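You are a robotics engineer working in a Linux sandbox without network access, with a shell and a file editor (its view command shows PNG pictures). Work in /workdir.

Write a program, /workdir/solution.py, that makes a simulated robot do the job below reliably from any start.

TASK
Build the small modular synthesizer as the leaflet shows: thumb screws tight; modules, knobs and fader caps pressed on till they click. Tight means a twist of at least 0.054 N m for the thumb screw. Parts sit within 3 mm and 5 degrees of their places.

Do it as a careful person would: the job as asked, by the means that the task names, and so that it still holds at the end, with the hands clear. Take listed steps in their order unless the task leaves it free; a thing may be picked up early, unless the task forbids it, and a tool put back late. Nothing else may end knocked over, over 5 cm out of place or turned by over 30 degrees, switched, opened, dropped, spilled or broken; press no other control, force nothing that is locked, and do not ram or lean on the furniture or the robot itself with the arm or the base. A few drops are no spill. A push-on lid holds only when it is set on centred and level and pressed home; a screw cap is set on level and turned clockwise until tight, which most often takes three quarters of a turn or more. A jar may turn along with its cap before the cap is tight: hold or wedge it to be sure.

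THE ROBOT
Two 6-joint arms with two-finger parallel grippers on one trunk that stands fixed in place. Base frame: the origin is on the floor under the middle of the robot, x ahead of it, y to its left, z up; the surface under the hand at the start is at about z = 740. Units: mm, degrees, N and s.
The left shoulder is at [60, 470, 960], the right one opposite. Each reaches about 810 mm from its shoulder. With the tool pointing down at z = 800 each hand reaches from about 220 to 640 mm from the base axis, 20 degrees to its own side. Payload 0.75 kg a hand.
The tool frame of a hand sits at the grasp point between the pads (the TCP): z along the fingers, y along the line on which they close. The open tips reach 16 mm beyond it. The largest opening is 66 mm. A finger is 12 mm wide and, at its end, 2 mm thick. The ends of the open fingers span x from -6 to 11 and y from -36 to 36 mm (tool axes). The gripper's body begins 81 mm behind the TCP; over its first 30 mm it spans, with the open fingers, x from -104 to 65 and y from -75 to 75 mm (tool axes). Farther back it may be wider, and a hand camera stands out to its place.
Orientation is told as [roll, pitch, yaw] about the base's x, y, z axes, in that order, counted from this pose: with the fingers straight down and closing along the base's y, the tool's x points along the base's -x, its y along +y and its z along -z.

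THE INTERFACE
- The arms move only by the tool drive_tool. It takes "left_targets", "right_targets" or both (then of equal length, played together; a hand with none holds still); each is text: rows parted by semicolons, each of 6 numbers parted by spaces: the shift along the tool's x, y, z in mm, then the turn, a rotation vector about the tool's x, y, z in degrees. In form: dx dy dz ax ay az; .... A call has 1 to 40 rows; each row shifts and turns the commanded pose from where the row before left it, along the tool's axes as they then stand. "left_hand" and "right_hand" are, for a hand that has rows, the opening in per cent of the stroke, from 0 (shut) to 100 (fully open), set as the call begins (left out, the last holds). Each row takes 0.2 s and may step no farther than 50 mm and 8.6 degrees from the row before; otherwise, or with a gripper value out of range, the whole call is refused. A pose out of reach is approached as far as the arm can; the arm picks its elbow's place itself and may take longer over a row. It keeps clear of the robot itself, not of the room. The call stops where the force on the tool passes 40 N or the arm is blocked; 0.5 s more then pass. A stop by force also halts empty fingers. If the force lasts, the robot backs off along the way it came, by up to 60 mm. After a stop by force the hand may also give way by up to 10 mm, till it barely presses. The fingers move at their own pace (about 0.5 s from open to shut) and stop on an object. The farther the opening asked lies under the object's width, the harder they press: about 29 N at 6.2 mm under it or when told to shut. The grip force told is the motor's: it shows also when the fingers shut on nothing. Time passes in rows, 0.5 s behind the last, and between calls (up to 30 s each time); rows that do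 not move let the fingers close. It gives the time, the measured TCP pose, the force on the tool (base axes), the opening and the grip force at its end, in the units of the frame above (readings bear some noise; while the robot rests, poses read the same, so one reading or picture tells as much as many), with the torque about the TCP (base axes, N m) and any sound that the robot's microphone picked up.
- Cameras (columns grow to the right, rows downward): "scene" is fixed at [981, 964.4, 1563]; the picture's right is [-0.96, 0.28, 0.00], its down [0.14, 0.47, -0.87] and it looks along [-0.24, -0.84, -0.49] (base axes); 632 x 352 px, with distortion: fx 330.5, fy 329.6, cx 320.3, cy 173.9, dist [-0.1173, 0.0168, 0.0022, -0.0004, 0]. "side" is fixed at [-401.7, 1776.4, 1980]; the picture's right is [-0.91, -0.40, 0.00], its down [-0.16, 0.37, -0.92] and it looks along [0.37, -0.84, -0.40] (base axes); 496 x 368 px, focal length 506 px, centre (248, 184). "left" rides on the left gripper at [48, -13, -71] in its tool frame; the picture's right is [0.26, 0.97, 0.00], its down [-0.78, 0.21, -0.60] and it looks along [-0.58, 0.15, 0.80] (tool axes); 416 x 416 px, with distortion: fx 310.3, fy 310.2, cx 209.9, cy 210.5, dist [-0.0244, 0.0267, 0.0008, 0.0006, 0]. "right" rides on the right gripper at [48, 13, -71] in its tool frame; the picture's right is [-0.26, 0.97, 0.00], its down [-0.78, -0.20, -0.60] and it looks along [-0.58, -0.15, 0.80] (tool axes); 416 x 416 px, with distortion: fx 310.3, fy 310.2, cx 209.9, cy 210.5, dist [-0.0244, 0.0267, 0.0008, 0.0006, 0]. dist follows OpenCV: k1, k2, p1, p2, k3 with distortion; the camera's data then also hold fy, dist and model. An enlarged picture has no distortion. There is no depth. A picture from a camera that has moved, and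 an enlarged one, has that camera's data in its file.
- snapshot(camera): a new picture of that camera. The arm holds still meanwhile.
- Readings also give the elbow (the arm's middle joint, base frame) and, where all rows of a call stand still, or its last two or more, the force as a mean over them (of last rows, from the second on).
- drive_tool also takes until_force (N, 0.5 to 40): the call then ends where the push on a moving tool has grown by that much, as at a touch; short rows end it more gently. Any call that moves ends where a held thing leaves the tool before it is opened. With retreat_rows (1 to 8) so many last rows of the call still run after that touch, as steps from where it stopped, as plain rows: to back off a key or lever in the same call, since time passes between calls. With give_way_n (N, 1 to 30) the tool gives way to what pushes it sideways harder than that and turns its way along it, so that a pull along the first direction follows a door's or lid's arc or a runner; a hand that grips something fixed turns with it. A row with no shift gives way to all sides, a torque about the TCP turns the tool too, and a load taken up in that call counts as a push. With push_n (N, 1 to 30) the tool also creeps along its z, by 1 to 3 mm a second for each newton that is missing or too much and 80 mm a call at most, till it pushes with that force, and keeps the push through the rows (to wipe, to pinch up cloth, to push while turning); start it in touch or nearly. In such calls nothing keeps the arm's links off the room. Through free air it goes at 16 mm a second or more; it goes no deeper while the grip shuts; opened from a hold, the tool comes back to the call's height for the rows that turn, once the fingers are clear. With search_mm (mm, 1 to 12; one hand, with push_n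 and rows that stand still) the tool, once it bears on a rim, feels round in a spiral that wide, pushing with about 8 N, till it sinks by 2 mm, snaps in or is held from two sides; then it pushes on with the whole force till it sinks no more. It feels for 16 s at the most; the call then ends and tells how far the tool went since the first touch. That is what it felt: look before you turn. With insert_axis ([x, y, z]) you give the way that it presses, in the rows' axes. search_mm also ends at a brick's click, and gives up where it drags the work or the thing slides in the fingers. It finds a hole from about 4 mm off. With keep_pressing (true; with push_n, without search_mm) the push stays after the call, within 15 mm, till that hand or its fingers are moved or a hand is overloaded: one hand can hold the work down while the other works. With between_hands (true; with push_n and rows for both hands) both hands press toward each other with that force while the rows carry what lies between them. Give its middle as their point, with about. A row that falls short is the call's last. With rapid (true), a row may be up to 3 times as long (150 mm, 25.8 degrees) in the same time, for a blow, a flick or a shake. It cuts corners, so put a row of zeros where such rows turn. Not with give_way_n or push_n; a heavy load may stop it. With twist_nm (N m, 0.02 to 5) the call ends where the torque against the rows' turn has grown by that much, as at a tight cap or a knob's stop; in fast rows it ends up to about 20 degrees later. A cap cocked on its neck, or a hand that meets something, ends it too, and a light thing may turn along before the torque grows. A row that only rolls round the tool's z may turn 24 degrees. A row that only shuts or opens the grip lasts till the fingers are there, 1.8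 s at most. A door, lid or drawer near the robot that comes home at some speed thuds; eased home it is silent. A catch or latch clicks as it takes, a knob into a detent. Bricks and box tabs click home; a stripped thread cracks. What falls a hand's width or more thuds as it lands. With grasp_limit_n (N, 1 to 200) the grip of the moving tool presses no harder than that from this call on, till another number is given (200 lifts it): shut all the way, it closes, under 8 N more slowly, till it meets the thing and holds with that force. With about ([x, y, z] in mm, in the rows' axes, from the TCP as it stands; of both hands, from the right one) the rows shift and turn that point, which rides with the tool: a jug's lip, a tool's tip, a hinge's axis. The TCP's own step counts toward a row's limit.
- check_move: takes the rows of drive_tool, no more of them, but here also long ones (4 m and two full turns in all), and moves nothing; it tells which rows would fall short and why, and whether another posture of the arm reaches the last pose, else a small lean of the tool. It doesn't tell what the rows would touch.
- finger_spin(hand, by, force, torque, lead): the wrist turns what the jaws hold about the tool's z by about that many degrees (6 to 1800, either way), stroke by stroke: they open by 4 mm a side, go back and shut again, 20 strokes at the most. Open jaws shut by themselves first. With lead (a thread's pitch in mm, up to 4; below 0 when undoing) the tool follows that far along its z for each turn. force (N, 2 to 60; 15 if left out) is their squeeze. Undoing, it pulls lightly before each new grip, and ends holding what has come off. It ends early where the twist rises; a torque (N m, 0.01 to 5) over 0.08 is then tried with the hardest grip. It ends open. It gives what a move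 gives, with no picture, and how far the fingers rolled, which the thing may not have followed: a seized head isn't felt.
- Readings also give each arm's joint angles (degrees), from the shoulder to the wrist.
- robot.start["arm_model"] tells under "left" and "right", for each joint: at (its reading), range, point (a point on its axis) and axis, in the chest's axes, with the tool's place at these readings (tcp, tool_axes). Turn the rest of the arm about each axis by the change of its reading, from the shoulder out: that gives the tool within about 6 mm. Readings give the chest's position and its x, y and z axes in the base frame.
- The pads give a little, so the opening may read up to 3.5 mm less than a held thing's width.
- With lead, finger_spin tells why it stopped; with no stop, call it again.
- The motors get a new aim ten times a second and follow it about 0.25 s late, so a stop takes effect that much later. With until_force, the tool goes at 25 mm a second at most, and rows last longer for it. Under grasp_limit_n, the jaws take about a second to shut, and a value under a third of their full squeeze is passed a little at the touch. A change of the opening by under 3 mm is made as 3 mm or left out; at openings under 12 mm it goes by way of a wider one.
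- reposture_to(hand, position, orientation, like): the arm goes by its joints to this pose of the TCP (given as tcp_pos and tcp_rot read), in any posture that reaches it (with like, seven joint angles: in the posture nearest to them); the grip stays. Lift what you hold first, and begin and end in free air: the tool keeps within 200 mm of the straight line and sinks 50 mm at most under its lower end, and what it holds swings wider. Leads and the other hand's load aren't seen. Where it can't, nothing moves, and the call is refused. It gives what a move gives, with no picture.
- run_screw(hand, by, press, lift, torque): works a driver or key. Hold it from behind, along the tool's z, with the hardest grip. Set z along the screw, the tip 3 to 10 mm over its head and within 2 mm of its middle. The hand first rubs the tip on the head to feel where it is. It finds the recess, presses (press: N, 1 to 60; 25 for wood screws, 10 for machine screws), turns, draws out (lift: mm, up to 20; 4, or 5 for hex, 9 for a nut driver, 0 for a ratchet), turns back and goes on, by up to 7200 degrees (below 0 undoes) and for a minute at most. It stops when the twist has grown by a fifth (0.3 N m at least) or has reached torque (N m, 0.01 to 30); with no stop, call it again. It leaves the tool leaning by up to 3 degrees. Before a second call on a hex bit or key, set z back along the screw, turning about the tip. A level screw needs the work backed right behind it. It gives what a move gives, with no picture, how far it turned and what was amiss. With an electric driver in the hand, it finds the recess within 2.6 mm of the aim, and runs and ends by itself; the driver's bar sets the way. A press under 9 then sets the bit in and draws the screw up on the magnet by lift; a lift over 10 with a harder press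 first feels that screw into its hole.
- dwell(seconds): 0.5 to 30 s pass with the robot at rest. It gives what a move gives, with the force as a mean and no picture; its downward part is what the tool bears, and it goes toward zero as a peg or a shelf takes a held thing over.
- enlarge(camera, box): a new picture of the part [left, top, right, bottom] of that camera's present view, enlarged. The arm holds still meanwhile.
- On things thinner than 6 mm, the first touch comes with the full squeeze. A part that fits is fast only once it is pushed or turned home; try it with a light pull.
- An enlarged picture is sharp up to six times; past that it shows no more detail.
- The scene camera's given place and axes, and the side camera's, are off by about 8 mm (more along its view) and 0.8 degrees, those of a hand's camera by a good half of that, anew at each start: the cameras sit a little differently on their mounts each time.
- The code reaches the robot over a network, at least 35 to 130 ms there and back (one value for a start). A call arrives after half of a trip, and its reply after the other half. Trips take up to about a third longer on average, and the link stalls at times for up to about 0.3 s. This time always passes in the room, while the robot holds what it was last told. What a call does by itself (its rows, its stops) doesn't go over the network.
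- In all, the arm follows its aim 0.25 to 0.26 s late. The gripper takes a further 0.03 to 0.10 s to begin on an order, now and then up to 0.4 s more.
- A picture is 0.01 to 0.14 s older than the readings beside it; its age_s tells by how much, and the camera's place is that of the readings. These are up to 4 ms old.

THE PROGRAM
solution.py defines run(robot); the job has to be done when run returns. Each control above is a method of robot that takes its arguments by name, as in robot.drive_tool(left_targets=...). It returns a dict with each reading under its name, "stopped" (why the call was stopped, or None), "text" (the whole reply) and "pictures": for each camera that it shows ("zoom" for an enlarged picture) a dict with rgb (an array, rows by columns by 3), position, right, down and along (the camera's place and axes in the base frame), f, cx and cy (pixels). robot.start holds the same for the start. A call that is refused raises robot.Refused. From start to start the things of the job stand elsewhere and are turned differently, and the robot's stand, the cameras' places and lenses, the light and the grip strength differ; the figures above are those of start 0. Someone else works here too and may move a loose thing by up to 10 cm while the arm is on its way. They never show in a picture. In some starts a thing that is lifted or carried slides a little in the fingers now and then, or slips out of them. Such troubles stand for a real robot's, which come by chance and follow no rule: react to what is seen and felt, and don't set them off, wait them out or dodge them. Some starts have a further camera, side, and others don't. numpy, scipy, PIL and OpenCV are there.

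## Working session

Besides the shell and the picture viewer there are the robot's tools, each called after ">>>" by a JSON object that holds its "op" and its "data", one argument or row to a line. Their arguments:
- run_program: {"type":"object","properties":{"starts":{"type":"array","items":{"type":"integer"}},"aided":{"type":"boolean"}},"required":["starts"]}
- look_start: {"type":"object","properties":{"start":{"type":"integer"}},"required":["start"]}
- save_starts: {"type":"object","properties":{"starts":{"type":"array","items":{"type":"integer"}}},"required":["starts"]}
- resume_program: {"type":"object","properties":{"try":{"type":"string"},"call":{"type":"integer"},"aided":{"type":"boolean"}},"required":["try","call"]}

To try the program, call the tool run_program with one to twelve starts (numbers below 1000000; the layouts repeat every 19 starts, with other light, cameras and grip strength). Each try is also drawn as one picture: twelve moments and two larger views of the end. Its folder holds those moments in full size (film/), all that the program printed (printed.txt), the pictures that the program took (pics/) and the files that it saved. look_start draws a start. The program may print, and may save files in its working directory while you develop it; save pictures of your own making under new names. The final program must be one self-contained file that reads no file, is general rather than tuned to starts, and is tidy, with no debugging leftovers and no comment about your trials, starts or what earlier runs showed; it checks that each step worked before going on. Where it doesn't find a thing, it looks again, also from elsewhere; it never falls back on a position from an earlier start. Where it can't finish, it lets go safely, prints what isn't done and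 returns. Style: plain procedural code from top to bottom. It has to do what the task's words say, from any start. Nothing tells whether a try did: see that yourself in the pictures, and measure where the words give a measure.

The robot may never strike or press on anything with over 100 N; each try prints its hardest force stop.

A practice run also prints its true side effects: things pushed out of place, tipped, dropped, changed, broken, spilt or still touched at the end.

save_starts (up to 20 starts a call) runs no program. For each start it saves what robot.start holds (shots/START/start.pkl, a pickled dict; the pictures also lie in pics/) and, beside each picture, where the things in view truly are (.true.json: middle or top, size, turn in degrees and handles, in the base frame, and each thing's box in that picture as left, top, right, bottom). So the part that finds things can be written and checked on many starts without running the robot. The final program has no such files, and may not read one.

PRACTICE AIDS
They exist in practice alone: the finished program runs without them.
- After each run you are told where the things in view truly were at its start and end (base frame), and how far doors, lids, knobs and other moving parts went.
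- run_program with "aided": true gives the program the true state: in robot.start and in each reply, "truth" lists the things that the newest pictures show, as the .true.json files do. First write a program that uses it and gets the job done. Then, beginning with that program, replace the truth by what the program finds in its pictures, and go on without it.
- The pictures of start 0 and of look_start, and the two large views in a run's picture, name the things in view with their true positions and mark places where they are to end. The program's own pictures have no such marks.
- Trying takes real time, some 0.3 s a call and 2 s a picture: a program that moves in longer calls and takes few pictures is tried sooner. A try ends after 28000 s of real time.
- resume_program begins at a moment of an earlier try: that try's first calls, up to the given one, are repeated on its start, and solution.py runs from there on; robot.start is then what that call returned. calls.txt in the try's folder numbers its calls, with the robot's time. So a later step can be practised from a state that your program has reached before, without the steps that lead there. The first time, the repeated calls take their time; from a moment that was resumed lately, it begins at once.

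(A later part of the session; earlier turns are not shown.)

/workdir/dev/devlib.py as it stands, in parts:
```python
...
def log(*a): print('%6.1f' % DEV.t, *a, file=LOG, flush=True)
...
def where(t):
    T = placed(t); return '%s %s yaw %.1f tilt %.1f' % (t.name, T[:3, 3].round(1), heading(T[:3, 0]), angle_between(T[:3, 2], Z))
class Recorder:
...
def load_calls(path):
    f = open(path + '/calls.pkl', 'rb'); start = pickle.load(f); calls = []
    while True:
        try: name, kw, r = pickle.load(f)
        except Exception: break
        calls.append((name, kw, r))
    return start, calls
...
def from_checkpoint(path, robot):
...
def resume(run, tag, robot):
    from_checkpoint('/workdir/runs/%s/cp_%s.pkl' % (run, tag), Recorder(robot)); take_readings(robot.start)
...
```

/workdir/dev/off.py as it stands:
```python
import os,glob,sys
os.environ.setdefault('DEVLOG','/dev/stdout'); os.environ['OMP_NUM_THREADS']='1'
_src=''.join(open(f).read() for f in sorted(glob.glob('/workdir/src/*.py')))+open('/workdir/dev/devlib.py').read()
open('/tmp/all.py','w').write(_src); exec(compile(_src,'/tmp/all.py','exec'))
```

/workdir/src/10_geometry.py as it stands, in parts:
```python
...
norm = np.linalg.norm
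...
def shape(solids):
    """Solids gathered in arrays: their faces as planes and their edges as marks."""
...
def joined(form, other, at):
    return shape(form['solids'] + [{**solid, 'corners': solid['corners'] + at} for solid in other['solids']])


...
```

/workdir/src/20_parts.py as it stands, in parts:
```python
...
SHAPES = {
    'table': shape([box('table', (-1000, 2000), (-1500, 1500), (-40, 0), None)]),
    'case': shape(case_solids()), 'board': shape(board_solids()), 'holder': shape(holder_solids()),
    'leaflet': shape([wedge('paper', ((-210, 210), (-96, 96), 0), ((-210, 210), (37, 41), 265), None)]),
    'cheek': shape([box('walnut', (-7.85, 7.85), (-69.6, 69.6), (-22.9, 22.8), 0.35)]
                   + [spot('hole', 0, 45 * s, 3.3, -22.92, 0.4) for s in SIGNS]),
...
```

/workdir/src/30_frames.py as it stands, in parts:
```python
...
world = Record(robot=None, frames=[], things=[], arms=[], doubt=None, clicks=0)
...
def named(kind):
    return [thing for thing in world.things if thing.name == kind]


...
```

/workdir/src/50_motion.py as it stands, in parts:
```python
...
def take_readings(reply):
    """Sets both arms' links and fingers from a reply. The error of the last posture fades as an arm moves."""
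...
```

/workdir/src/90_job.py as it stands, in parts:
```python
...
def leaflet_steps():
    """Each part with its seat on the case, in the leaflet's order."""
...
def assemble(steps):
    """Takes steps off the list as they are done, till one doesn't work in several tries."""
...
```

```bash
cd /workdir && cat dev/dry.py; echo ------; cat dev/devlib.py 2>/dev/null | head -200; ls dev; cat build.py
```

```text
import os; os.environ['DEVLOG']='/dev/null'
exec(open('/workdir/dev/off.py').read())
last={}
def log_plan(thing,ends,cost,checks): last['cost']=cost
def log(*a):
    if a[0]=='work pose': out.append('[W %.0f/%.0f %d,%d,%d]'%(a[1],a[2],a[3][0],a[3][1],a[4]))
for run in sys.argv[1:]:
    from_checkpoint(f'/workdir/runs/{run}/cp_survey.pkl',None); out=[]; case=world.case; t0=time.time(); done=set()
    for kind,seat in leaflet_steps():
        m=kind.endswith('module')
        if kind!='cheek' and m not in done: done.add(m); put(case,work_pose(m),0)
        things=[t for t in named(kind) if t.seat is None and t.known]; goal=placed(case)@seat; s=kind.split()[-1][:2]+':'
        things.sort(key=lambda thing: norm((placed(thing) - goal)[:3, 3]) - 500 * placed(thing)[2, 2])
        for thing in things:
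            for k in range(5):
                put(thing, rested(scenery(surroundings([thing])), thing, placed(thing)), 0)
                c=plan(thing,goal)
                if not c: s+='X'; break
                s+=('%.0f'%last['cost'] if k==0 else '')+c.arm.name[0]+"s"*int(c.width==3); put(thing,c.target,0)
                if c.final: break
            if c: break
        else: s+='!!'+where(thing)
        out.append(s); put(thing,goal,0,case); thing.seat=seat; thing.known=False; case.shape=joined(case.shape,thing.shape,seat[:3,3])
    print(run,'L',int(run.split('start')[1])%19,' '.join(out),'%.0fs'%(time.time()-t0),flush=True)
------
# ---------------------------------------------------------------- dev only
import pickle, time, os
np.set_printoptions(precision=2, suppress=True, linewidth=220)
LOG = open(os.environ.get('DEVLOG', 'log.txt'), 'a')
DEV = Record(n=0, t=0, calls=0, truth=[], reply=None, save=True)
def log(*a): print('%6.1f' % DEV.t, *a, file=LOG, flush=True)
def log_reply(arm, r, aim, rows):
    DEV.t = r['time']; DEV.reply = r
    extra = [l for l in r['text'].split('\n') if not l.startswith(('left_', 'right_', 'time', 'stops so', 'chest', 'head', 'left joints', 'right joints'))]
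    log('   .', arm.name[0], rows, apply(placed(arm.tool), TIP).round(1), 'lag', (aim - arm.links.angles), 'F', arm.force.round(0), 'w', arm.width, r[arm.name + '_grip_force'], *extra)
def draw(view, text=''):
    im = cv2.resize(np.clip(view.rgb, 0, 255).astype(np.uint8), (624, 624), interpolation=cv2.INTER_CUBIC)[..., ::-1].copy(); z = 624 / view.size[0]
    if hasattr(view, 'edges'):
        for u, f in zip(project(view, view.edges.point) * 0 + view.edges.pixel, view.found):
            cv2.circle(im, tuple(np.round(((u + .5) * z - .5) * 16).astype(int)), 14, (0, 255, 0) if f else (255, 0, 255), -1, cv2.LINE_AA, 4)
    cv2.putText(im, text, (4, 616), 0, .6, (0, 255, 255), 1, cv2.LINE_AA)
    return im
def where(t):
    T = placed(t); return '%s %s yaw %.1f tilt %.1f' % (t.name, T[:3, 3].round(1), heading(T[:3, 0]), angle_between(T[:3, 2], Z))
class Recorder:
    def __init__(s, robot):
        s.robot, s.start, s.Refused, s.f = robot, robot.start, robot.Refused, open('calls.pkl', 'wb'); pickle.dump(robot.start, s.f)
    def __getattr__(s, name):
        def call(**kw):
            r = getattr(s.robot, name)(**kw); DEV.calls += 1
            pics = {k: {**p, 'rgb': cv2.imencode('.png', p['rgb'])[1]} for k, p in (r.get('pictures') or {}).items()}
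            pickle.dump((name, kw, {**r, 'pictures': pics}), s.f); s.f.flush()
            if r.get('truth'): DEV.truth = r['truth']
            return r
        return call


NAMES = {'small synthesizer case': 'case', 'walnut cheek': 'cheek', 'oscillator module': 'red module', 'filter module': 'blue module', 'envelope module': 'yellow module',
         'mixer module': 'green module', 'output module': 'white module', 'thumb screw': 'screw', 'red topped knob': 'red knob', 'blue topped knob': 'blue knob',
         'yellow topped knob': 'yellow knob', 'white topped knob': 'white knob', 'green fader cap': 'cap'}
def load_calls(path):
    f = open(path + '/calls.pkl', 'rb'); start = pickle.load(f); calls = []
    while True:
        try: name, kw, r = pickle.load(f)
        except Exception: break
        calls.append((name, kw, r))
    return start, calls
def decoded(p): return {**p, 'rgb': cv2.imdecode(p['rgb'], 1)}
def true_pose(t):
    kind = NAMES.get(t['name'], {'module holder': 'holder', 'knob board': 'board'}.get(t['name']))
    if kind is None or t['tilt'] > 1: return kind, None
    dz = {'case': -22, 'holder': -17, 'module': 3, 'screw': 6.5, 'board': -10.5}.get(kind.split()[-1], 0)
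    return kind, pose(about(2, t['yaw']), np.add(t['centre'], dz * Z))
def sheet(ims, path, cols=3):
    ims = ims + [ims[0] * 0] * (-len(ims) % cols)
    cv2.imwrite(path, np.vstack([np.hstack(ims[i:i + cols]) for i in range(0, len(ims), cols)]))
def wire(im, view, thing, T, colour, text=''):
    z = im.shape[1] / view.size[0]
    for c in thing.shape['corners'][:4 if thing.family in ('module', 'case', 'board') else 3]:
        u = (project(view, apply(T, c)) + .5) * z - .5
        for a, b in BLOCK_EDGES: cv2.line(im, tuple(np.clip(u[a] * 8, -1e6, 1e6).astype(int)), tuple(np.clip(u[b] * 8, -1e6, 1e6).astype(int)), colour, 1, cv2.LINE_AA, 3)
    cv2.putText(im, text, tuple(np.clip(project(view, T[:3, 3]) * z + 10, -1e4, 1e4).astype(int)), 0, .5, (255, 255, 255), 1, cv2.LINE_AA)
def colour_stats(v, stats, but=()):
    likeness(v); sc = scene_of(known_things(but)); px = grid(np.arange(0, v.size[0], 2), np.arange(0, v.size[1], 2)); _, first, facing = rendered(v, sc, px)
    paint = sc['paint'][first]; seen = colours_at(v.rgb, px)
    for k, n in enumerate(PAINTS):
        for up in (0, 1):
            m = cv2.erode(np.uint8((paint == k) & ((facing[..., 2] > .7) == up)), np.ones((3, 3))) > 0
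            if m.sum() > 8: stats.setdefault((n, up), []).append(np.median(np.log(seen[m] + 12) - v.tint, 0))
def show_stats(stats):
    for (n, up), a in sorted(stats.items()):
        a = np.array(a); g = a - np.log(np.add(PAINT[n], 12)); l = g.mean(1); c = g - l[:, None]
        print('%-7s' % n, 'top ' if up else 'side', '%3d' % len(a), (np.exp(np.median(a, 0)) - 12).round(0), 'light', np.percentile(l, [3, 50, 97]), 'chroma', np.median(c, 0), 'sd', c.std(0))
def log_view(view, text=''):
    DEV.n += 1
    log('view', DEV.n, text, ' '.join('%s:%.2f' % (t.name.replace(' ', '_'), t.support) for t in known_things() if t.support is not None))
    if DEV.save: cv2.imwrite('v%03d.jpg' % DEV.n, draw(view, '%d %s' % (DEV.n, text)))
def log_fits(thing, all_clues, fits):
    log('fits', thing.name, ' | '.join('s%.2f a%.2f %s tilt %.0f hz %.0f hx %.0f' % (f.support, f.area, f.pose[:3, 3].round(0), angle_between(f.pose[:3, 2], Z), heading(f.pose[:3, 2]), heading(f.pose[:3, 0])) for f in fits[:1] + [g for g in fits if norm(step_between(g.pose, fits[0].pose)[:5]) > 25 or thing.family == 'module' and norm(step_between(g.pose, fits[0].pose)) > 25][:1]))
    if DEV.save:
        saved = belief(); ims = []; put(thing, fits[0].pose, 0)
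        for c in all_clues: fit(c.view, [thing]); ims.append(draw(c.view, thing.name))
        restore(saved); thing.known = False; DEV.n += 1; cv2.imwrite('f%03d.jpg' % DEV.n, np.hstack(ims[-2:]))
def log_plan(thing, ends, cost, checks):
    log('plan', where(thing), 'cost %.1f checks %d' % (cost, checks), ' > '.join('%s %s lean %.0f/%.0f op %.0f' % (e.arm.name[0], e.target[:3, 3].round(), angle_between(e.tool[:3, 2], -Z), np.arcsin(e.tool[2, 1]) / DEG, e.opening - e.width) for e in ends))
def checkpoint(tag):
    robot, world.robot = world.robot, None
    pickle.dump((world, DEV.n), open('cp_%s.pkl' % tag, 'wb')); world.robot = robot; log('CHECKPOINT', tag, 'call', DEV.calls)
def from_checkpoint(path, robot):
    w, DEV.n = pickle.load(open(path, 'rb')) if isinstance(path, str) else pickle.loads(path); vars(world).update(vars(w)); world.robot = robot
    vars(world).setdefault('work_poses', {}); vars(world).setdefault('edge', 250)
    for t in world.things:
        if t.name.startswith('finger'): t.name, t.family = t.family + ' finger', 'finger'
        t.shape = SHAPES[t.name]; vars(t).setdefault('missed', False); vars(t).setdefault('turns', 0); vars(t).setdefault('seat', None)
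        if vars(t).pop('fitted', False): t.seat, t.known = inv(placed(world.case)) @ placed(t), False
        if t.seat is not None: world.case.shape = joined(world.case.shape, t.shape, t.seat[:3, 3])
    world.clicks = min(getattr(world, 'clicks', 0), 0)
    for t in world.things: vars(t).setdefault('presses', 0)
    for a in world.arms:
        a.failures = []
        if not hasattr(a, 'lens'): a.lens = load_calls(os.path.dirname(path))[0]['pictures'][a.name]
def resume(run, tag, robot):
    from_checkpoint('/workdir/runs/%s/cp_%s.pkl' % (run, tag), Recorder(robot)); take_readings(robot.start)
def log_watch(arm, thing, view):
    log_view(view, 'watch'); H = inv(placed(arm.tool)) @ placed(thing); log('      ', where(thing), 'in tool', H[:3, 3] - TIP, H[:3, 2])
def recorded_views(run, tag, first=0, last=9999):
    """All pictures of a run as frozen views, with the calibration of a checkpoint: (call, time, view)"""
    start, calls = load_calls('/workdir/runs/' + run); from_checkpoint('/workdir/runs/%s/cp_%s.pkl' % (run, tag), None); out = []; t = 0
    for k, (name, kw, r) in enumerate(calls[:last]):
        if 'left_tcp_pos' in r and name != 'snapshot' and name != 'enlarge': take_readings(r); t = r['time']
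        elif k >= first: out.append((k, t, frozen(view_of(getattr(world, kw['camera']), decoded(list(r['pictures'].values())[0])))))
    return out
ba.pkl
ba.py
band.py
base0.py
cal.py
cams.pkl
cmp.py
devlib.py
dry.py
e1.py
e2.py
e3.py
e4.py
e5.py
e6.py
e7.py
elib.py
f1.py
f2.py
f3.py
f4.py
ff.py
fing.pkl
fing.py
full.py
gaps.py
layouts.py
lg
lint.py
off.py
pecks.py
perr.py
plot.py
rack.py
replay.py
res.py
reseat.py
ride.py
seg
seval.py
sfit.py
show.py
sset.py
sub.py
sview.py
t1.py
t2.py
t3.py
t4.py
tim.py
top.py
upto.py
v0.py
x0.py
#!/usr/bin/env python3
"""build.py [experiment.py | final]: writes solution.py"""
import glob,sys
src=''.join(open(f).read() for f in sorted(glob.glob('/workdir/src/*.py')))
if sys.argv[1:]==['final']: src=''.join(l for l in src.splitlines(True) if not l.rstrip().endswith('# dev')).rstrip()+'\n'
else: src+=open('/workdir/dev/devlib.py').read()+''.join(open(f).read() for f in sys.argv[1:])
open('/workdir/solution.py','w').write(src); compile(src,'solution.py','exec'); print(len(src.splitlines()),'lines')
```

```bash
cd /workdir && cat src/90_job.py; cat dev/upto.py; cat dev/reseat.py | head -40; cat dev/full.py
```

```text
# ---------------------------------------------------------------- the job

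PRESS_POINTS = {'cheek': (0, 0, 23), 'module': (0, 3, 0), 'white module': (0, 18, 0), 'knob': (0, 0, 8), 'cap': (0, 0, 8)}


def leaflet_steps():
    """Each part with its seat on the case, in the leaflet's order."""
    steps = [('cheek', pose(at=(141 * s, 0, 31))) for s in (1, -1)]
    steps += [(colour + ' module', module_seat(colour)) for colour in MODULES]
    steps += [('screw', module_seat(colour) @ pose(at=(0, SCREW_Y, 8.5))) for colour in MODULES]
    for colour in sorted(MODULES, key=lambda colour: colour == 'green'):
        steps += [('cap' if colour == 'green' else colour + ' knob', module_seat(colour) @ pose(at=(0, y, 10))) for y in MODULES[colour][2]]
    return steps


def sits(thing, seat, height):
    """Whether a thing is known to be on a seat, no higher than that over it."""
    shift = off_seat(thing, world.case, seat)[:3]
    return thing.known and norm(shift[:2]) < 3 and shift[2] < height and angle_between(placed(thing)[:3, 2], Z) < 3 + 150 / extent(thing)


def next_carry(things, seat):
    """The handiest of some like things, and how to carry it toward a seat. If none can be grasped, one is drawn clear."""
    goal = placed(world.case) @ seat
    found = sorted((thing for thing in things if thing.known),
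                   key=lambda thing: norm((placed(thing) - goal)[:3, 3]) - 500 * placed(thing)[2, 2])
    for thing in found:
        put(thing, rested(scenery(surroundings([thing])), thing, placed(thing)), leeway(thing, 0.7))
        carry = plan(thing, goal)
        if carry:
            return thing, carry
    if not found:
        raise Mishap(f'no {things[0].name} is found')
    drag_clear(found[0])
    raise Mishap(f"the {things[0].name} couldn't be grasped where it lay")


def find_lost(things):
    find_moved()
    for thing in things:
        if not thing.known:
            find_again(thing)


def fetch(things, seat):
    """Gets one of some like things into a hand, grasped so that it can go on a seat; on the way it may be set down."""
    for _ in range(8):
        thing, carry = next_carry(things, seat)
        target = inv(placed(world.case)) @ carry.target
        if pick_up(thing, carry):
            if carry.final:
                return thing, carry, target
            set_down(carry.arm, carry.target, carry.release)
            things = [thing]
        find_lost(things)
    raise Mishap(f"the {things[0].name} can't be turned the right way")


def set_on(things, seat):
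    """Sets one of some like things on a seat and gives that one. One that was set there before is taken to be there
    still unless it is seen elsewhere: making it fast will tell. One that was pressed in vain is lifted and set on anew."""
    case, height = world.case, MOUTHS[things[0].family] - 2
    find_lost(things)
    for thing in things:
        threaded = thing.turns > 1 and norm(off_seat(thing, case, seat)[:2]) < 8
        if sits(thing, seat, height) and thing.presses < 4 or thing.seat is seat and (threaded or not thing.known):
            return thing
        thing.seat = None
    thing, carry, target = fetch(things, seat)
    if not insert(carry.arm, case, target):
        raise Mishap(f"the {thing.name} doesn't go in")
    if thing.family in ('knob', 'cap'):
        push(carry.arm, 16, thing.pose[:3, 3])
    let_go(carry.arm, carry.release)
    put(thing, placed(case) @ shifted(target, 4.5 * Z * (thing.family == 'screw')), leeway(thing, 1), case)
    loosen(case, leeway(case, 1))
    thing.seat, thing.known = seat, watch(carry.arm, thing)
    log('LEFT', thing.name, off_seat(thing, case, target), clicked())  # dev
    find_moved()
    if not (clicked() or sits(thing, seat, height)) and examine(carry.arm, thing, placed(thing)) and not sits(thing, seat, height):
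        raise Mishap(f"the {thing.name} isn't on its seat")
    return thing


def press_point(kind, seat):
    return apply(seat, PRESS_POINTS.get(kind) or PRESS_POINTS[kind.split()[-1]])


def press_loosened(seat):
    """If a catch was heard to let go, presses the modules again, from the one nearest to a seat on, till it takes."""
    for colour in sorted(MODULES, key=lambda colour: abs(MODULES[colour][1] - seat[0, 3])):
        if world.clicks < 0:
            press(press_point(colour + ' module', module_seat(colour)), 27)


def install(kind, seat):
    """Sets a loose thing of a kind on its seat and makes it fast. From then on it is a part of the case."""
    case = world.case
    thing = set_on([thing for thing in named(kind) if thing.seat is None or thing.seat is seat], seat)
    put(thing, placed(thing), leeway(thing, 1), case)
    thing.seat = seat
    if kind == 'screw':
        press_loosened(seat)
        fast = tighten(thing)
        press_loosened(seat)
    elif kind == 'cheek':
        fast = abs(press(press_point(kind, seat), 12)) < 4
    else:
        for most in (30, 33):
            if not clicked():
                press(press_point(kind, seat), most)
                thing.presses += 1
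        fast = clicked()
    thing.known = False
    if not fast:
        raise Mishap(f"the {kind} isn't fast")
    case.shape = joined(case.shape, thing.shape, seat[:3, 3])
    world.clicks, world.left.failures, world.right.failures = 0, [], []


def move_case(goal):
    find_moved()
    if norm(step_between(placed(world.case), goal)) > 20 and not in_the_way(goal):
        drag_case(goal)


def bring_case_near(for_modules):
    """Slides the case to where it is best worked on, unless it still is there."""
    find_moved()
    if for_modules not in world.work_poses or norm(step_between(placed(world.case), world.work_poses[for_modules])) > 35:
        world.work_poses[for_modules] = work_pose(for_modules)
        move_case(world.work_poses[for_modules])


def free_hand(arm):
    """Puts back what the hand still holds, opens it and lifts it clear."""
    thing = arm.holds
    if lost_hold(arm):
        put(thing, placed(thing), 0)
        arm.holds, thing.known = None, False
    drive(arm, [arm.links.angles])
    if arm.holds:
        rise(arm, 35)
        if not (in_rack(thing.lay) and works(set_down, arm, thing.lay, arm.width + 9)) and arm.holds:
            lay_aside(arm)
    elif placed(arm.tool)[2, 3] < SAFE_HEIGHT:
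        set_grip(arm, arm.width + 9)
        rise(arm, 50)


def works(step, *arguments):
    """Carries out a step and tells whether it went without a mishap."""
    try:
        step(*arguments)
    except (Mishap, world.robot.Refused) as trouble:
        print('Mishap:', trouble)
        log('MISHAP', trouble)  # dev
        return False
    return True


def persist(tries, step, *arguments):
    """Tries a step till it works, and frees the hands after each mishap."""
    for _ in range(tries):
        if works(step, *arguments):
            return True
        for arm in world.arms:
            arm.failures.append(placed(arm.tool))
            any(works(free_hand, arm) for _ in range(3))
    return False


def assemble(steps):
    """Takes steps off the list as they are done, till one doesn't work in several tries."""
    failures = 0
    while steps and failures < (3 if world.case.missed else 10):
        kind, seat = steps[0]
        log('STEP', 20 - len(steps), kind)  # dev
        if kind != 'cheek':
            persist(2, bring_case_near, kind.endswith('module'))
        failures = 0 if persist(1, install, kind, seat) else failures + 1
        if not failures:
            del steps[0]
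            checkpoint('s%d' % (20 - len(steps)))  # dev


def run(robot):
    steps = leaflet_steps()
    for _ in range(3):
        begin(robot)
        if persist(1, survey):
            world.home = placed(world.case)
            checkpoint('survey')  # dev
            assemble(steps)
            break
    finish(steps)


def finish(steps):
    """Puts the synthesizer back where the case stood, takes the hands away and tells what is left to do."""
    if all(kind != 'cheek' for kind, _ in steps):
        persist(3, move_case, world.home)
    for arm in world.arms:
        persist(2, park, arm)
    print('Not done: ' + ', '.join(kind for kind, _ in steps) if steps else 'The synthesizer is built.')
"""upto.py RUN TAG CALL OUT: replays a run with its own code from a checkpoint up to a call, and pickles the world"""
import os,sys,pickle,re
os.environ['DEVLOG']='/tmp/upto_%s.txt'%sys.argv[1]; os.environ['OMP_NUM_THREADS']='1'
RUN='/workdir/runs/'+sys.argv[1]; TAG=sys.argv[2]; N=int(sys.argv[3]); os.makedirs('/tmp/rp',exist_ok=True); os.chdir('/tmp/rp')
exec(open(RUN+'/solution.py').read())
class Replay:
    Refused=KeyError
    def __init__(s): s.start,s.calls=load_calls(RUN); s.i=int(re.search(r'CHECKPOINT %s call (\d+)'%TAG,open(RUN+'/log.txt',errors='ignore').read())[1])
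    def __getattr__(s,name):
        def call(**kw):
            if s.i==N: world.robot=None; pickle.dump((world,DEV.n),open(sys.argv[4],'wb')); print('saved at',DEV.t); os._exit(0)
            n,k,r=s.calls[s.i]; s.i+=1; assert n==name,(s.i,n,name)
            return {**r,'pictures':{c:decoded(p) for c,p in r['pictures'].items()}}
        return call
DEV.save=False; checkpoint=lambda tag:0
w,DEV.n=pickle.load(open(RUN+'/cp_%s.pkl'%TAG,'rb')); vars(world).update(vars(w)); world.robot=Replay()
assemble(leaflet_steps()[0 if TAG=='survey' else int(TAG[1:]):])
_insert, _install, _push = insert, install, push
DEV.inserts, DEV.key = {}, None
def insert(arm, parent, seat):
    went = _insert(arm, parent, seat)
    DEV.inserts[DEV.key] = DEV.inserts.get(DEV.key, 0) + (went and parent is world.case)
    return went
def push(arm, most, point=TIP):
    if DEV.key[0] not in ('green module', 'blue knob', 'cap') or DEV.inserts.get(DEV.key, 0) > 1: _push(arm, most, point)
def install(kind, seat):
    DEV.key = (kind, id(seat)); _install(kind, seat)
_run = run
def run(robot):
    import traceback
    try: _run(Recorder(robot))
    except Exception: log('CRASH', traceback.format_exc()); raise
_run = run
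def run(robot):
    import traceback
    try: _run(Recorder(robot))
    except Exception: log('CRASH', traceback.format_exc()); raise
```

```bash
cd /workdir && ls runs | tr '\n' ' '; echo; (OMP_NUM_THREADS=1 timeout 550 python3 dev/dry.py $(ls runs | grep -E '^(032|041)_' | head -9) > /tmp/dry_a.txt 2>&1 &) ; OMP_NUM_THREADS=1 timeout 550 python3 dev/dry.py $(ls runs | grep -E '^(032|041)_' | tail -n +10) > /tmp/dry_b.txt 2>&1; sleep 5; cat /tmp/dry_a.txt /tmp/dry_b.txt | cut -c1-260
```

```text
003_start0 004_start1 004_start2 004_start3 004_start4 004_start5 004_start6 004_start7 004_start8 004_start9 005_start10 005_start11 005_start12 005_start13 005_start14 005_start15 005_start16 005_start17 005_start18 006_start0 007_start0 007_start12 007_start3 008_start0 008_start7 009_start0 010_start0 010_start7 011_start21 012_start21 012_start26 012_start36 013_start19 013_start26 013_start36 014_start19 015_start19 016_start19 017_start19 018_start19 019_start19 020_start19 021_start19 022_start19 023_start19 024_start19 024_start24 024_start36 025_start19 025_start23 025_start26 026_start28 026_start34 026_start55 027_start40 027_start42 027_start45 027_start47 027_start48 027_start49 027_start50 027_start51 027_start53 027_start54 027_start56 027_start74 028_start39 028_start41 028_start42 028_start43 028_start44 028_start46 028_start47 028_start48 028_start51 028_start52 028_start53 028_start74 029_start39 030_start43 031_start76 031_start78 031_start81 031_start83 031_start84 031_start85 031_start87 031_start88 031_start89 031_start92 031_start93 031_start94 032_start102 032_start103 032_start104 032_start105 032_start108 032_start109 032_start110 032_start111 032_start112 032_start95 032_start96 032_start97 033_start117 033_start118 033_start119 033_start120 033_start123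 033_start124 033_start125 033_start126 033_start127 033_start129 033_start131 033_start132 034_start127 035_start133 035_start134 035_start135 035_start136 035_start140 035_start141 035_start142 035_start143 035_start146 035_start147 035_start149 035_start150 036_start135 037_start146 038_start146 039_start146 040_start133 040_start134 040_start136 040_start140 040_start141 040_start146 041_start134 041_start135 041_start140 041_start146 041_start147 041_start149 
032_start102 L 7 ch:0r ch:10rll [W 2/2 294,85,-90] mo:0l mo:0l mo:3l mo:0l mo:0l [W 5/2 336,10,-82] sc:1r sc:0r sc:0r sc:15rsrr sc:8rrr kn:2r kn:1r kn:0r kn:7rrr kn:0r kn:0r ca:0r ca:6rrr 34s
032_start103 L 8 ch:0r ch:2rl [W 2/1 322,85,-98] mo:0l mo:0l mo:0l mo:0l mo:0l [W 6/2 336,10,-82] sc:1r sc:8rrr sc:10rsrr sc:7rr sc:7rr kn:2r kn:1r kn:1r kn:0r kn:0r kn:0r ca:0r ca:6rrr 29s
032_start104 L 9 ch:4r ch:5rl [W 1/1 391,160,-90] mo:0l mo:0l mo:0l mo:0l mo:0l [W 9/2 391,160,-90] sc:6rl sc:6rl sc:X14rr sc:X10rr sc:X!!screw [434.8 -89.8 755.7] yaw -157.8 tilt 90.0 kn:2rl kn:2rl kn:1l kn:2rl kn:2rl kn:1l ca:2rl ca:9rr 53s
032_start105 L 10 ch:0r ch:6rl [W 1/1 391,160,-90] mo:0l mo:0l mo:0l mo:0l mo:0l [W 9/2 391,160,-90] sc:3l sc:5l sc:5r sc:10rrr sc:X!!screw [ 445.9 -223.9  755.7] yaw 164.1 tilt 90.0 kn:1l kn:2rl kn:1l kn:2rl kn:2rl kn:0l ca:2rl ca:8rrl 32s
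032_start108 L 13 ch:0r ch:3rl [W 9/2 332,-5,-82] mo:0l mo:0l mo:2l mo:1l mo:3l [W 2/2 388,-80,-74] sc:0r sc:6rr sc:X7rr sc:XX!!screw [ 398.9 -438.4  755.8] yaw -13.4 tilt 90.0 sc:X!!screw [ 396.8 -356.   755.7] yaw -167.4 tilt 90.0 kn:0r kn:0r kn:0r kn:7r kn:
032_start109 L 14 ch:0r ch:2rl [W 4/2 266,10,-90] mo:0l mo:0l mo:0l mo:0l mo:1l [W 3/2 350,-35,-74] sc:0r sc:0r sc:14rrr sc:14rrr sc:16rrr kn:1r kn:0r kn:0r kn:0r kn:0r kn:0r ca:0r ca:0r 80s
032_start110 L 15 ch:0r ch:6rl [W 43/2 354,-65,-90] mo:0l mo:0l mo:2l mo:5l mo:15lr [W 3/1 396,-80,-90] sc:0r sc:0r sc:8rrr sc:13rsrrr sc:9rrr kn:1r kn:0r kn:0r kn:0r kn:0r kn:0r ca:0r ca:9r 48s
032_start95 L 0 ch:0r ch:2rl [W 2/2 322,100,-90] mo:0l mo:0l mo:0l mo:0l mo:0l [W 5/2 336,25,-82] sc:1r sc:0r sc:14rsrr sc:11rrr sc:11rrr kn:2r kn:1r kn:0r kn:0r kn:0r kn:0r ca:0r ca:5rr 32s
032_start96 L 1 ch:0r ch:5rl [W 4/2 367,70,-90] mo:0l mo:0l mo:0l mo:0l mo:1l [W 9/2 395,55,-90] sc:3r sc:1r sc:0r sc:8rrr sc:10rsrr kn:6r kn:4r kn:3r kn:2r kn:1r kn:6rrr ca:0r ca:5rr 24s
032_start97 L 2 ch:1r ch:3rl [W 3/2 345,70,-90] mo:0l mo:0l mo:0l mo:0l mo:1l [W 8/2 387,10,-90] sc:2r sc:1r sc:8rrr sc:7rr sc:10rsrr kn:4r kn:3r kn:2r kn:1r kn:0r kn:0r ca:0r ca:5rr 23s
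041_start134 L 1 ch:0r ch:5rl [W 4/2 366,70,-90] mo:0l mo:0l mo:0l mo:0l mo:1l [W 9/2 394,55,-90] sc:3r sc:1r sc:0r sc:8rrr sc:11rrr kn:6r kn:4r kn:3r kn:1r kn:1r kn:6rrr ca:0r ca:5rr 24s
041_start135 L 2 ch:1r ch:3rl [W 3/2 345,70,-90] mo:0l mo:0l mo:0l mo:0l mo:1l [W 8/2 387,10,-90] sc:2r sc:1r sc:8rrr sc:8rr sc:10rsrr kn:4r kn:3r kn:2r kn:1r kn:0r kn:0r ca:0r ca:5rr 25s
041_start140 L 7 ch:0r ch:10rll [W 2/2 294,85,-90] mo:0l mo:0l mo:3l mo:0l mo:0l [W 5/2 336,10,-82] sc:1r sc:0r sc:0r sc:16rsrr sc:8rrr kn:2r kn:1r kn:0r kn:7rrr kn:0r kn:0r ca:0r ca:6rrr 36s
041_start146 L 13 ch:0r ch:3rl [W 8/2 332,-5,-82] mo:0l mo:0l mo:2l mo:1l mo:3l [W 2/2 388,-80,-74] sc:0r sc:6rr sc:X7rr sc:XX!!screw [ 399.2 -438.7  755.9] yaw 170.1 tilt 90.0 sc:X!!screw [ 396.4 -356.   755.9] yaw 12.3 tilt 90.0 kn:0r kn:0r kn:0r kn:7r kn:0r
041_start147 L 14 ch:0r ch:2rl [W 4/2 266,10,-90] mo:0l mo:0l mo:0l mo:0l mo:1l [W 3/2 350,-35,-74] sc:0r sc:0r sc:14rrr sc:13rrr sc:15rrr kn:1r kn:0r kn:0r kn:0r kn:0r kn:0r ca:0r ca:0r 83s
041_start149 L 16 ch:0r ch:4rl [W 5/2 328,25,-90] mo:0l mo:0l mo:0l mo:0l mo:2l [W 5/2 384,-5,-82] sc:1r sc:0r sc:8rrr sc:8rrr sc:7rr kn:1r kn:1r kn:0r kn:0r kn:0r kn:0r ca:0r ca:13rlll 54s
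```

```bash
cd /workdir && cat dev/off.py; sed -e "s#/workdir/dev/off.py#/tmp/off35.py#" dev/dry.py > /tmp/dry35.py; sed -e "s#/workdir/src/#/workdir/src_035/#" dev/off.py > /tmp/off35.py; (OMP_NUM_THREADS=1 timeout 550 python3 /tmp/dry35.py 032_start104 032_start105 > /tmp/dry_c.txt 2>&1 &) ; OMP_NUM_THREADS=1 timeout 550 python3 /tmp/dry35.py 032_start108 041_start149 > /tmp/dry_d.txt 2>&1; sleep 5; cat /tmp/dry_c.txt /tmp/dry_d.txt | cut -c1-300;  grep -h -E "111|112" /tmp/dry_[ab].txt | cut -c1-200
```

```text
import os,glob,sys
os.environ.setdefault('DEVLOG','/dev/stdout'); os.environ['OMP_NUM_THREADS']='1'
_src=''.join(open(f).read() for f in sorted(glob.glob('/workdir/src/*.py')))+open('/workdir/dev/devlib.py').read()
open('/tmp/all.py','w').write(_src); exec(compile(_src,'/tmp/all.py','exec'))
032_start104 L 9 ch:4r ch:5rl [W 1/1 391,160,-90] mo:0l mo:0l mo:0l mo:0l mo:0l [W 9/2 391,160,-90] sc:6rl sc:6rl sc:X14rr sc:X10rr sc:X!!screw [434.8 -89.8 755.7] yaw -157.8 tilt 90.0 kn:2rl kn:2rl kn:1l kn:2rl kn:2rl kn:1l ca:2rl ca:9rr 77s
032_start105 L 10 ch:0r ch:6rl [W 1/1 391,160,-90] mo:0l mo:0l mo:0l mo:0l mo:0l [W 9/2 391,160,-90] sc:3l sc:5l sc:5r sc:10rrr sc:X!!screw [ 445.9 -223.9  755.7] yaw 164.1 tilt 90.0 kn:1l kn:2rl kn:1l kn:2rl kn:2rl kn:0l ca:2rl ca:8rrl 43s
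032_start108 L 13 ch:0r ch:3rl [W 9/2 332,-5,-82] mo:0l mo:0l mo:2l mo:1l mo:3l [W 2/2 388,-80,-74] sc:0r sc:6rr sc:X7rr sc:XX!!screw [ 398.9 -438.4  755.8] yaw -13.4 tilt 90.0 sc:X!!screw [ 396.8 -356.   755.7] yaw -167.4 tilt 90.0 kn:0r kn:0r kn:0r kn:6rr kn:0r kn:0r ca:12rr ca:8rr 120s
041_start149 L 16 ch:0r ch:4rl [W 5/2 328,25,-90] mo:0l mo:0l mo:0l mo:0l mo:2l [W 5/2 384,-5,-82] sc:1r sc:0r sc:8rrr sc:8rrr sc:7rr kn:1r kn:1r kn:0r kn:0r kn:0r kn:0r ca:0r ca:13rlll 43s
032_start111 L 16 ch:0r ch:4rl [W 5/2 319,25,-90] mo:0l mo:0l mo:0l mo:0l mo:1l [W 5/2 347,-20,-82] sc:0r sc:0r sc:8rrr sc:9rrr sc:7rr kn:1r kn:0r kn:0r kn:0r kn:0r kn:0r ca:0r ca:15rr 68s
032_start112 L 17 ch:0r ch:11rrl [W 4/2 294,25,-82] mo:0l mo:0l mo:0l mo:0l mo:1l [W 3/2 336,-35,-74] sc:15rrr sc:10rr sc:6rr sc:22rsrrr sc:20rsrrr kn:0r kn:3r kn:0r kn:0r kn:0r kn:10rl ca:0r ca:X!!ca
```

```bash
cd /workdir && grep -n -E "CHECKPOINT s1[0-2]|pop|LEFT screw" runs/041_start134/log.txt | cut -c1-220 | tail -12; sed -n '1385,1393p' runs/041_start134/calls.txt | cut -c1-160; grep -n "CHECKPOINT s10" runs/041_start149/log.txt; sed -n '1176,1180p' runs/041_start149/calls.txt | cut -c1-160; timeout 500 python3 dev/upto.py 041_start134 s11 1390 /workdir/dev/t134.pkl
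```

```text
1104:1052.0 LEFT screw [-0.02 -0.24  4.43 -0.46  0.73  0.  ] False
1250:1216.8 LEFT screw [-0.2  -0.17  4.48  0.03  0.1  -0.  ] False
1414:1392.7 LEFT screw [-0.29 -0.21  4.41  0.26 -0.69  0.  ] False
1518:1522.7 CHECKPOINT s10 call 1134
1645:1629.8 LEFT screw [-0.43 -0.1   3.93 -0.7  -0.17 -0.  ] False
1730:1742.7 CHECKPOINT s11 call 1286
1876:1863.7    . r 2 [320.5 -35.5 790.7] lag [-0.15  0.82  0.   -0.07  0.19 -0.13] F [-4. -5. 16.] w 11.8 25.2 heard: pop
1886:1868.0 LEFT screw [-0.33 -0.07  4.64  0.94 -0.85  0.  ] False
1992:2005.6 CHECKPOINT s12 call 1472
1385 1863.7 s drive_tool
1386 1863.8 s enlarge
1387 1865.0 s drive_tool
1388 1866.3 s drive_tool
1389 1868.0 s drive_tool
1390 1868.1 s enlarge
1391 1872.4 s drive_tool
1392 1872.5 s snapshot
1393 1874.1 s drive_tool
1623:1523.4 CHECKPOINT s10 call 1178
1176 1520.7 s drive_tool
1177 1521.8 s drive_tool
1178 1523.4 s drive_tool
1179 1534.2 s drive_tool
1180 1534.9 s drive_tool
```

```bash
cd /workdir && ls -la dev/t134.pkl && cat > dev/t2x.py <<'EOF'
def run(robot):
    import traceback
    try:
        if robot.start['time'] > 1700:
            from_checkpoint('/workdir/dev/t134.pkl', Recorder(robot)); take_readings(robot.start)
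            log('clicks', world.clicks, [(t.name, t.seat is not None, t.known) for t in named('screw')])
            steps = leaflet_steps()
            for t in named('screw'):
                if t.seat is not None and norm(t.seat[:3, 3] - steps[11][1][:3, 3]) < 1: t.seat = steps[11][1]
            assemble(steps[11:12])
        else:
            resume('041_start149', 's10', robot)
            assemble(leaflet_steps()[10:12])
        log('END clicks', world.clicks)
    except Exception: log('CRASH', traceback.format_exc()); raise
EOF
python3 - <<'EOF'
exec(open('/workdir/dev/off.py').read())
from_checkpoint('/workdir/dev/t134.pkl',None)
print(world.clicks,[(where(t), None if t.seat is None else t.seat[:3,3], t.known, t.parent is world.case) for t in named('screw')], len(world.case.shape['corners']))
print(leaflet_steps()[11][1][:3,3], [a.holds for a in world.arms])
EOF
```

```text
-rw-r--r-- 1 agent agent 2222636 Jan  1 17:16 dev/t134.pkl
-1 [('screw [320.9  10.2 794.9] yaw 27.5 tilt 3.3', array([ 54. , -57. ,  54.9]), False, True), ('screw [318.8 -38.9 799.3] yaw 57.5 tilt 1.4', array([103. , -57. ,  54.9]), True, True), ('screw [325.4 107.5 794.8] yaw 57.5 tilt 2.3', array([-44. , -57. ,  54.9]), False, True), ('screw [323.5  58.6 795.4] yaw 57.5 tilt 1.9', array([  5. , -57. ,  54.9]), False, True), ('screw [327.4 161.4 794.2] yaw 57.5 tilt 2.8', array([-98. , -57. ,  54.9]), False, True)] 109
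[103.  -57.   54.9] [None, None]
```

```bash
cd /workdir && python3 - <<'EOF'
s=open('dev/t2x.py').read()
s=s.replace("""            for t in named('screw'):
                if t.seat is not None and norm(t.seat[:3, 3] - steps[11][1][:3, 3]) < 1: t.seat = steps[11][1]
""","""            world.case.shape = SHAPES['case']
            for t in world.things:
                if t.seat is not None and norm(t.seat[:3, 3] - steps[11][1][:3, 3]) < 1: t.seat = steps[11][1]
                elif t.seat is not None: world.case.shape = joined(world.case.shape, t.shape, t.seat[:3, 3])
""")
open('dev/t2x.py','w').write(s)
EOF
python3 build.py dev/t2x.py
```

```text
2286 lines
```

>>> {"op": "resume_program", "data": {
  "try": "041_start134",
  "call": 1390,
  "aided": true
}}

```text
start 134: the program ran to its end; ended at 2157 s after 205 calls; force stops 0; side effects: none; picture: runs/042_start134/film.png
truly, at the start (base frame, mm): small synthesizer case middle [474.0, 35.0, 762.0], turned -78.0 degrees; walnut cheek middle [538.0, -255.0, 772.0], turned 0.0 degrees; walnut cheek middle [694.0, -315.0, 763.0], turned -9.0 degrees; oscillator module middle [429.0, 310.0, 773.0], turned 0.0 degrees; filter module middle [562.0, 310.0, 773.0], turned 0.0 degrees; envelope module middle [626.0, 310.0, 773.0], turned 0.0 degrees; mixer module middle [360.0, 310.0, 773.0], turned 0.0 degrees; output module middle [498.0, 310.0, 773.0], turned 0.0 degrees; thumb screw middle [511.0, -299.0, 756.0], turned 99.0 degrees; thumb screw middle [475.0, -219.0, 763.0], turned -90.0 degrees; thumb screw middle [475.0, -255.0, 763.0], turned -90.0 degrees; thumb screw middle [475.0, -291.0, 763.0], turned -90.0 degrees; thumb screw middle [509.0, -201.0, 756.0], turned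 -77.0 degrees; red topped knob middle [365.0, -230.0, 757.0], turned -90.0 degrees; red topped knob middle [443.0, -271.0, 757.0], turned -56.0 degrees; blue topped knob middle [589.0, -368.0, 748.0], turned 15.0 degrees
truly, at the end (base frame, mm): small synthesizer case middle [367.0, 61.0, 762.0], turned -93.0 degrees; walnut cheek middle [361.0, -79.0, 771.0], turned -93.0 degrees; walnut cheek middle [375.0, 201.0, 771.0], turned 87.0 degrees; oscillator module middle [372.0, 159.0, 783.0], turned -93.0 degrees; filter module middle [370.0, 105.0, 783.0], turned -93.0 degrees; envelope module middle [367.0, 56.0, 783.0], turned -92.0 degrees; mixer module middle [365.0, 7.0, 783.0], turned -92.0 degrees; output module middle [362.0, -41.0, 783.0], turned -92.0 degrees; thumb screw middle [306.0, -38.0, 788.0], turned -145.0 degrees; thumb screw middle [315.0, 161.0, 788.0], turned -126.0 degrees; thumb screw middle [313.0, 108.0, 788.0], turned -154.0 degrees; thumb screw middle [310.0, 59.0, 788.0], turned -145.0 degrees; thumb screw middle [308.0, 10.0, 788.0], turned 140.0 degrees; red topped knob middle [360.0, -231.0, 757.0], turned -90.0 degrees; red topped knob middle [438.0, -273.0, 757.0], turned -57.0 degrees; blue topped knob middle [589.0, -368.0, 748.0], turned 15.0 degrees
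```

>>> {"op": "resume_program", "data": {
  "try": "041_start149",
  "call": 1178,
  "aided": true
}}

```text
start 149: the program ran to its end; ended at 1932 s after 288 calls; force stops 0; side effects: none; picture: runs/043_start149/film.png
truly, at the start (base frame, mm): small synthesizer case middle [498.0, -10.0, 762.0], turned -97.0 degrees; walnut cheek middle [488.0, -305.0, 772.0], turned 0.0 degrees; walnut cheek middle [652.0, -310.0, 763.0], turned -162.0 degrees; oscillator module middle [384.0, 270.0, 773.0], turned 4.0 degrees; filter module middle [516.0, 279.0, 773.0], turned 4.0 degrees; envelope module middle [580.0, 284.0, 773.0], turned 4.0 degrees; mixer module middle [315.0, 265.0, 773.0], turned 4.0 degrees; output module middle [453.0, 275.0, 773.0], turned 4.0 degrees; thumb screw middle [449.0, -230.0, 756.0], turned -173.0 degrees; thumb screw middle [425.0, -269.0, 763.0], turned -90.0 degrees; thumb screw middle [459.0, -344.0, 756.0], turned -70.0 degrees; thumb screw middle [425.0, -341.0, 763.0], turned -90.0 degrees; thumb screw middle [450.0, -387.0, 756.0], turned 129.0 degrees; red topped knob middle [315.0, -280.0, 757.0], turned -90.0 degrees; red topped knob middle [370.0, -330.0, 757.0], turned -90.0 degrees; blue topped knob middle [370.0, -230.0, 757.0], turned -90.0 degrees
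truly, at the end (base frame, mm): small synthesizer case middle [358.0, -13.0, 762.0], turned -80.0 degrees; walnut cheek middle [382.0, -151.0, 771.0], turned 100.0 degrees; walnut cheek middle [334.0, 126.0, 771.0], turned -80.0 degrees; oscillator module middle [341.0, 83.0, 783.0], turned -80.0 degrees; filter module middle [350.0, 30.0, 783.0], turned -80.0 degrees; envelope module middle [359.0, -18.0, 783.0], turned -80.0 degrees; mixer module middle [367.0, -66.0, 783.0], turned -81.0 degrees; output module middle [375.0, -114.0, 783.0], turned -80.0 degrees; thumb screw middle [302.0, -28.0, 788.0], turned 165.0 degrees; thumb screw middle [285.0, 73.0, 788.0], turned 32.0 degrees; thumb screw middle [311.0, -76.0, 788.0], turned -59.0 degrees; thumb screw middle [294.0, 20.0, 788.0], turned -44.0 degrees; thumb screw middle [319.0, -124.0, 788.0], turned 135.0 degrees; red topped knob middle [304.0, -285.0, 757.0], turned -90.0 degrees; red topped knob middle [360.0, -335.0, 757.0], turned -90.0 degrees; blue topped knob middle [359.0, -235.0, 757.0], turned -90.0 degrees
```

```bash
cd /workdir; for r in 042_start134 043_start149; do echo == $r; grep -a -E "clicks|heard|MISHAP|PRESSED|STEP|CRASH|TIGHT|plan|LEFT|turn" runs/$r/log.txt | cut -c1-190 | head -30; cat runs/$r/printed.txt | head; done
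```

```text
== 042_start134
   0.0 clicks -1 [('screw', True, False), ('screw', True, True), ('screw', True, False), ('screw', True, False), ('screw', True, False)]
   0.0 STEP 19 screw
1883.4 PRESSED False right [ 0.48 -0.06 -0.13] [-2.21 -2.58 28.15]
1899.8 PRESSED False right [ 0.54 -0.11  0.09] [ 6.35 10.35 31.7 ]
1922.0 PRESSED False left [-0.32  0.32 -0.47] [ 1.55 -1.32 29.85]
1937.5 PRESSED False left [ 0.34 -1.51 -0.78] [-2.6   2.7  30.06]
1951.5 PRESSED False left [ 1.41 -1.19 -0.76] [-4.68  4.2  27.33]
2082.8 PRESSED False right [-0.26  1.2   0.24] [ 0.88  1.94 30.92]
2100.6 PRESSED False right [0.72 2.08 0.01] [-1.28 -1.67 32.2 ]
2123.1 PRESSED False left [ 1.27 -0.06 -0.31] [ 0.87 -0.34 30.61]
2138.4 PRESSED False left [-0.14 -1.83 -0.51] [ 4.08 -4.93 28.6 ]
2154.6 PRESSED False left [-0.93  0.2  -0.67] [ 2.52 -1.9  27.58]
2157.3 END clicks 0
== 043_start149
   0.0 STEP 18 screw
   0.0 plan screw [ 452.  -339.6  756.2] yaw 30.4 tilt 90.0 cost 12.6 checks 831 r [ 452. -340.  756.] lean 15/15 op 4 > r [ 280. -150.  747.] lean 5/0 op 13 > r [ 280. -150.  747.] lean 25/
1560.9 plan screw [ 279.5 -150.7  746.8] yaw 29.6 tilt 90.0 cost 7.0 checks 41 r [ 280. -151.  747.] lean 45/-1 op 4 > r [ 424. -378.  770.] lean 45/0 op 13 > r [ 424. -378.  770.] lean 0/0 
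1598.5 plan screw [ 424.4 -377.1  768.6] yaw -76.1 tilt 0.0 cost 0.0 checks 8 r [ 424. -377.  769.] lean 0/-0 op 13 > r [326. -67. 794.] lean 0/-0 op 7
1629.7 LEFT screw [ 0.21 -0.16  4.66 -0.95 -1.8  -0.  ] False
1747.3 STEP 19 screw
1747.3 plan screw [ 455.3 -386.8  756.2] yaw 66.3 tilt 90.0 cost 7.3 checks 45 r [ 455. -387.  756.] lean 35/1 op 4 > r [ 425. -233.  769.] lean 55/0 op 7 > r [ 425. -233.  769.] lean 0/0 op
1788.9 plan screw [ 424.4 -233.5  769.4] yaw 119.7 tilt 0.0 cost 0.0 checks 2 r [ 424. -234.  769.] lean 0/-0 op 13 > r [ 332. -119.  795.] lean 0/-0 op 13
1831.8 LEFT screw [-0.07 -0.04  4.33 -1.63 -2.    0.  ] False
1932.0 END clicks 0
```

```bash
cd /workdir; python3 - <<'EOF'
exec(open('/workdir/dev/off.py').read())
for run in ('041_start134','042_start134'):
    start,calls=load_calls('/workdir/runs/'+run)
    t=0
    print(run, start.get('heard'))
    for k,(name,kw,r) in enumerate(calls):
        t=r.get('time',t)
        if r.get('heard') or 'heard' in r.get('text',''): print('  ',k+1,name,t,r.get('heard'),[l for l in r['text'].split('\n') if 'heard' in l])
EOF
sed -n '1862,1888p' runs/041_start134/log.txt | cut -c1-200
```

```text
041_start134 None
   496 drive_tool 650.2 snap ['heard: snap']
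   538 drive_tool 698.5 snap ['heard: snap']
   590 drive_tool 758.3 snap ['heard: snap']
   714 drive_tool 909.4 snap ['heard: snap']
   763 drive_tool 970.1 snap ['heard: snap']
   1385 drive_tool 1863.7 pop ['heard: pop']
   1518 drive_tool 2067.4 snap ['heard: snap']
   1562 drive_tool 2117.6 snap ['heard: snap']
   1692 drive_tool 2267.7 snap ['heard: snap']
   1754 drive_tool 2342.8 snap ['heard: snap']
   1800 drive_tool 2401.4 snap ['heard: snap']
   1874 drive_tool 2496.6 snap ['heard: snap']
   1991 drive_tool 2652.4 snap ['heard: snap']
   2128 drive_tool 2824.1 snap ['heard: snap']
042_start134 None
1854.8 view 282 watch -1_finger:0.67 1_finger:0.55 -1_finger:0.27 1_finger:0.32 case:0.88 screw:0.95
1854.8        screw [319.3 -38.2 816.5] yaw 57.7 tilt 2.6 in tool [ 1.38 -0.07 -6.03] [ 0.05 -0.01 -1.  ]
1856.3    . r 3 [317.4 -42.  799.8] lag [ 0.03  0.44 -0.99 -0.04  0.02  0.13] F [ -6. -11.   1.] w 11.8 25.1
1857.4    . r 2 [319.4 -38.  801.1] lag [ 0.02  0.01  0.02 -0.15 -0.36  0.1 ] F [-2. -4.  1.] w 11.8 24.5
1858.5    . r 2 [319.4 -38.5 798.1] lag [ 0.    0.17 -0.23 -0.06 -0.09  0.15] F [-4. -6.  3.] w 11.8 24.8
1858.5       rel [ 0.33 -0.04  9.35 -0.11  0.69  0.06]
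1859.5    . r 2 [319.6 -38.5 797.7] lag [-0.01  0.23 -0.22  0.04 -0.02 -0.31] F [-3. -8.  2.] w 11.8 25.0
1859.5       rel [ 0.35  0.17  9.    0.01  0.67 -0.36]
1860.5    . r 2 [319.  -38.2 795.5] lag [ 0.02  0.33 -0.14 -0.13 -0.24  0.22] F [-2. -4.  2.] w 11.8 25.6
1860.5       rel [ 0.05 -0.39  6.8  -0.28  0.71  0.17]
1861.6    . r 2 [319.1 -38.1 795.4] lag [ 0.02  0.54 -0.07 -0.21 -0.37  0.33] F [-5. -7.  7.] w 11.8 25.4
1861.6       rel [-0.04 -0.26  6.67 -0.28  0.7   0.16]
1862.6    . r 2 [320.6 -36.3 794.4] lag [-0.13  0.87 -0.06  0.3   0.1  -0.39] F [-1. -1.  6.] w 11.8 25.4
1862.6       rel [-1.89  1.1   5.68  0.42  1.02 -0.16]
1863.7    . r 2 [320.5 -35.5 790.7] lag [-0.15  0.82  0.   -0.07  0.19 -0.13] F [-4. -5. 16.] w 11.8 25.2 heard: pop
1863.7       rel [-2.67  0.95  2.06  0.42  1.04  0.03]
1863.7 PECK screw [0. 0. 0.] [-2.67  0.95  2.06  0.42  1.04  0.03] [-4. -5. 16.]
1863.7 view 283 watch -1_finger:0.67 1_finger:0.55 -1_finger:0.27 1_finger:0.32 case:0.82 screw:0.76
1863.7        screw [319.5 -37.5 797. ] yaw 57.8 tilt 4.0 in tool [ 2.43 -0.14 -6.21] [ 0.1  -0.02 -0.99]
1865.0    . r 2 [320.6 -35.6 790.6] lag [ 0.01 -0.08  0.11  0.   -0.11  0.1 ] F [-1. -2. 11.] w 11.8 24.8
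1866.3    . r 2 [320.7 -36.  788.2] lag [ 0.03 -0.32  0.05  0.02  0.07  0.07] F [0. 0. 5.] w 26.9 0.0
1868.0    . r 5 [320.7 -37.5 824.4] lag [ 0.07 -2.51 -0.28 -0.04  0.27  0.08] F [ 1.  1. -6.] w 26.9 0.0
1868.0 view 284 watch -1_finger:0.67 1_finger:0.55 -1_finger:0.27 1_finger:0.32 case:0.87 screw:0.79
1868.0        screw [318.8 -38.9 799.3] yaw 57.5 tilt 1.4 in tool [ 0.76  1.01 25.29] [ 0.05  0.02 -1.  ]
1868.0 LEFT screw [-0.33 -0.07  4.64  0.94 -0.85  0.  ] False
1872.4    . r 18 [322.4 -37.  836.7] lag [-0.   -0.51 -0.04  0.09  0.14  0.07] F [ 7. 11. -3.] w 26.9 0.0
1872.4 view 285 watch -1_finger:0.67 1_finger:0.55 -1_finger:0.27 1_finger:0.32 case:0.94 screw:0.61
```

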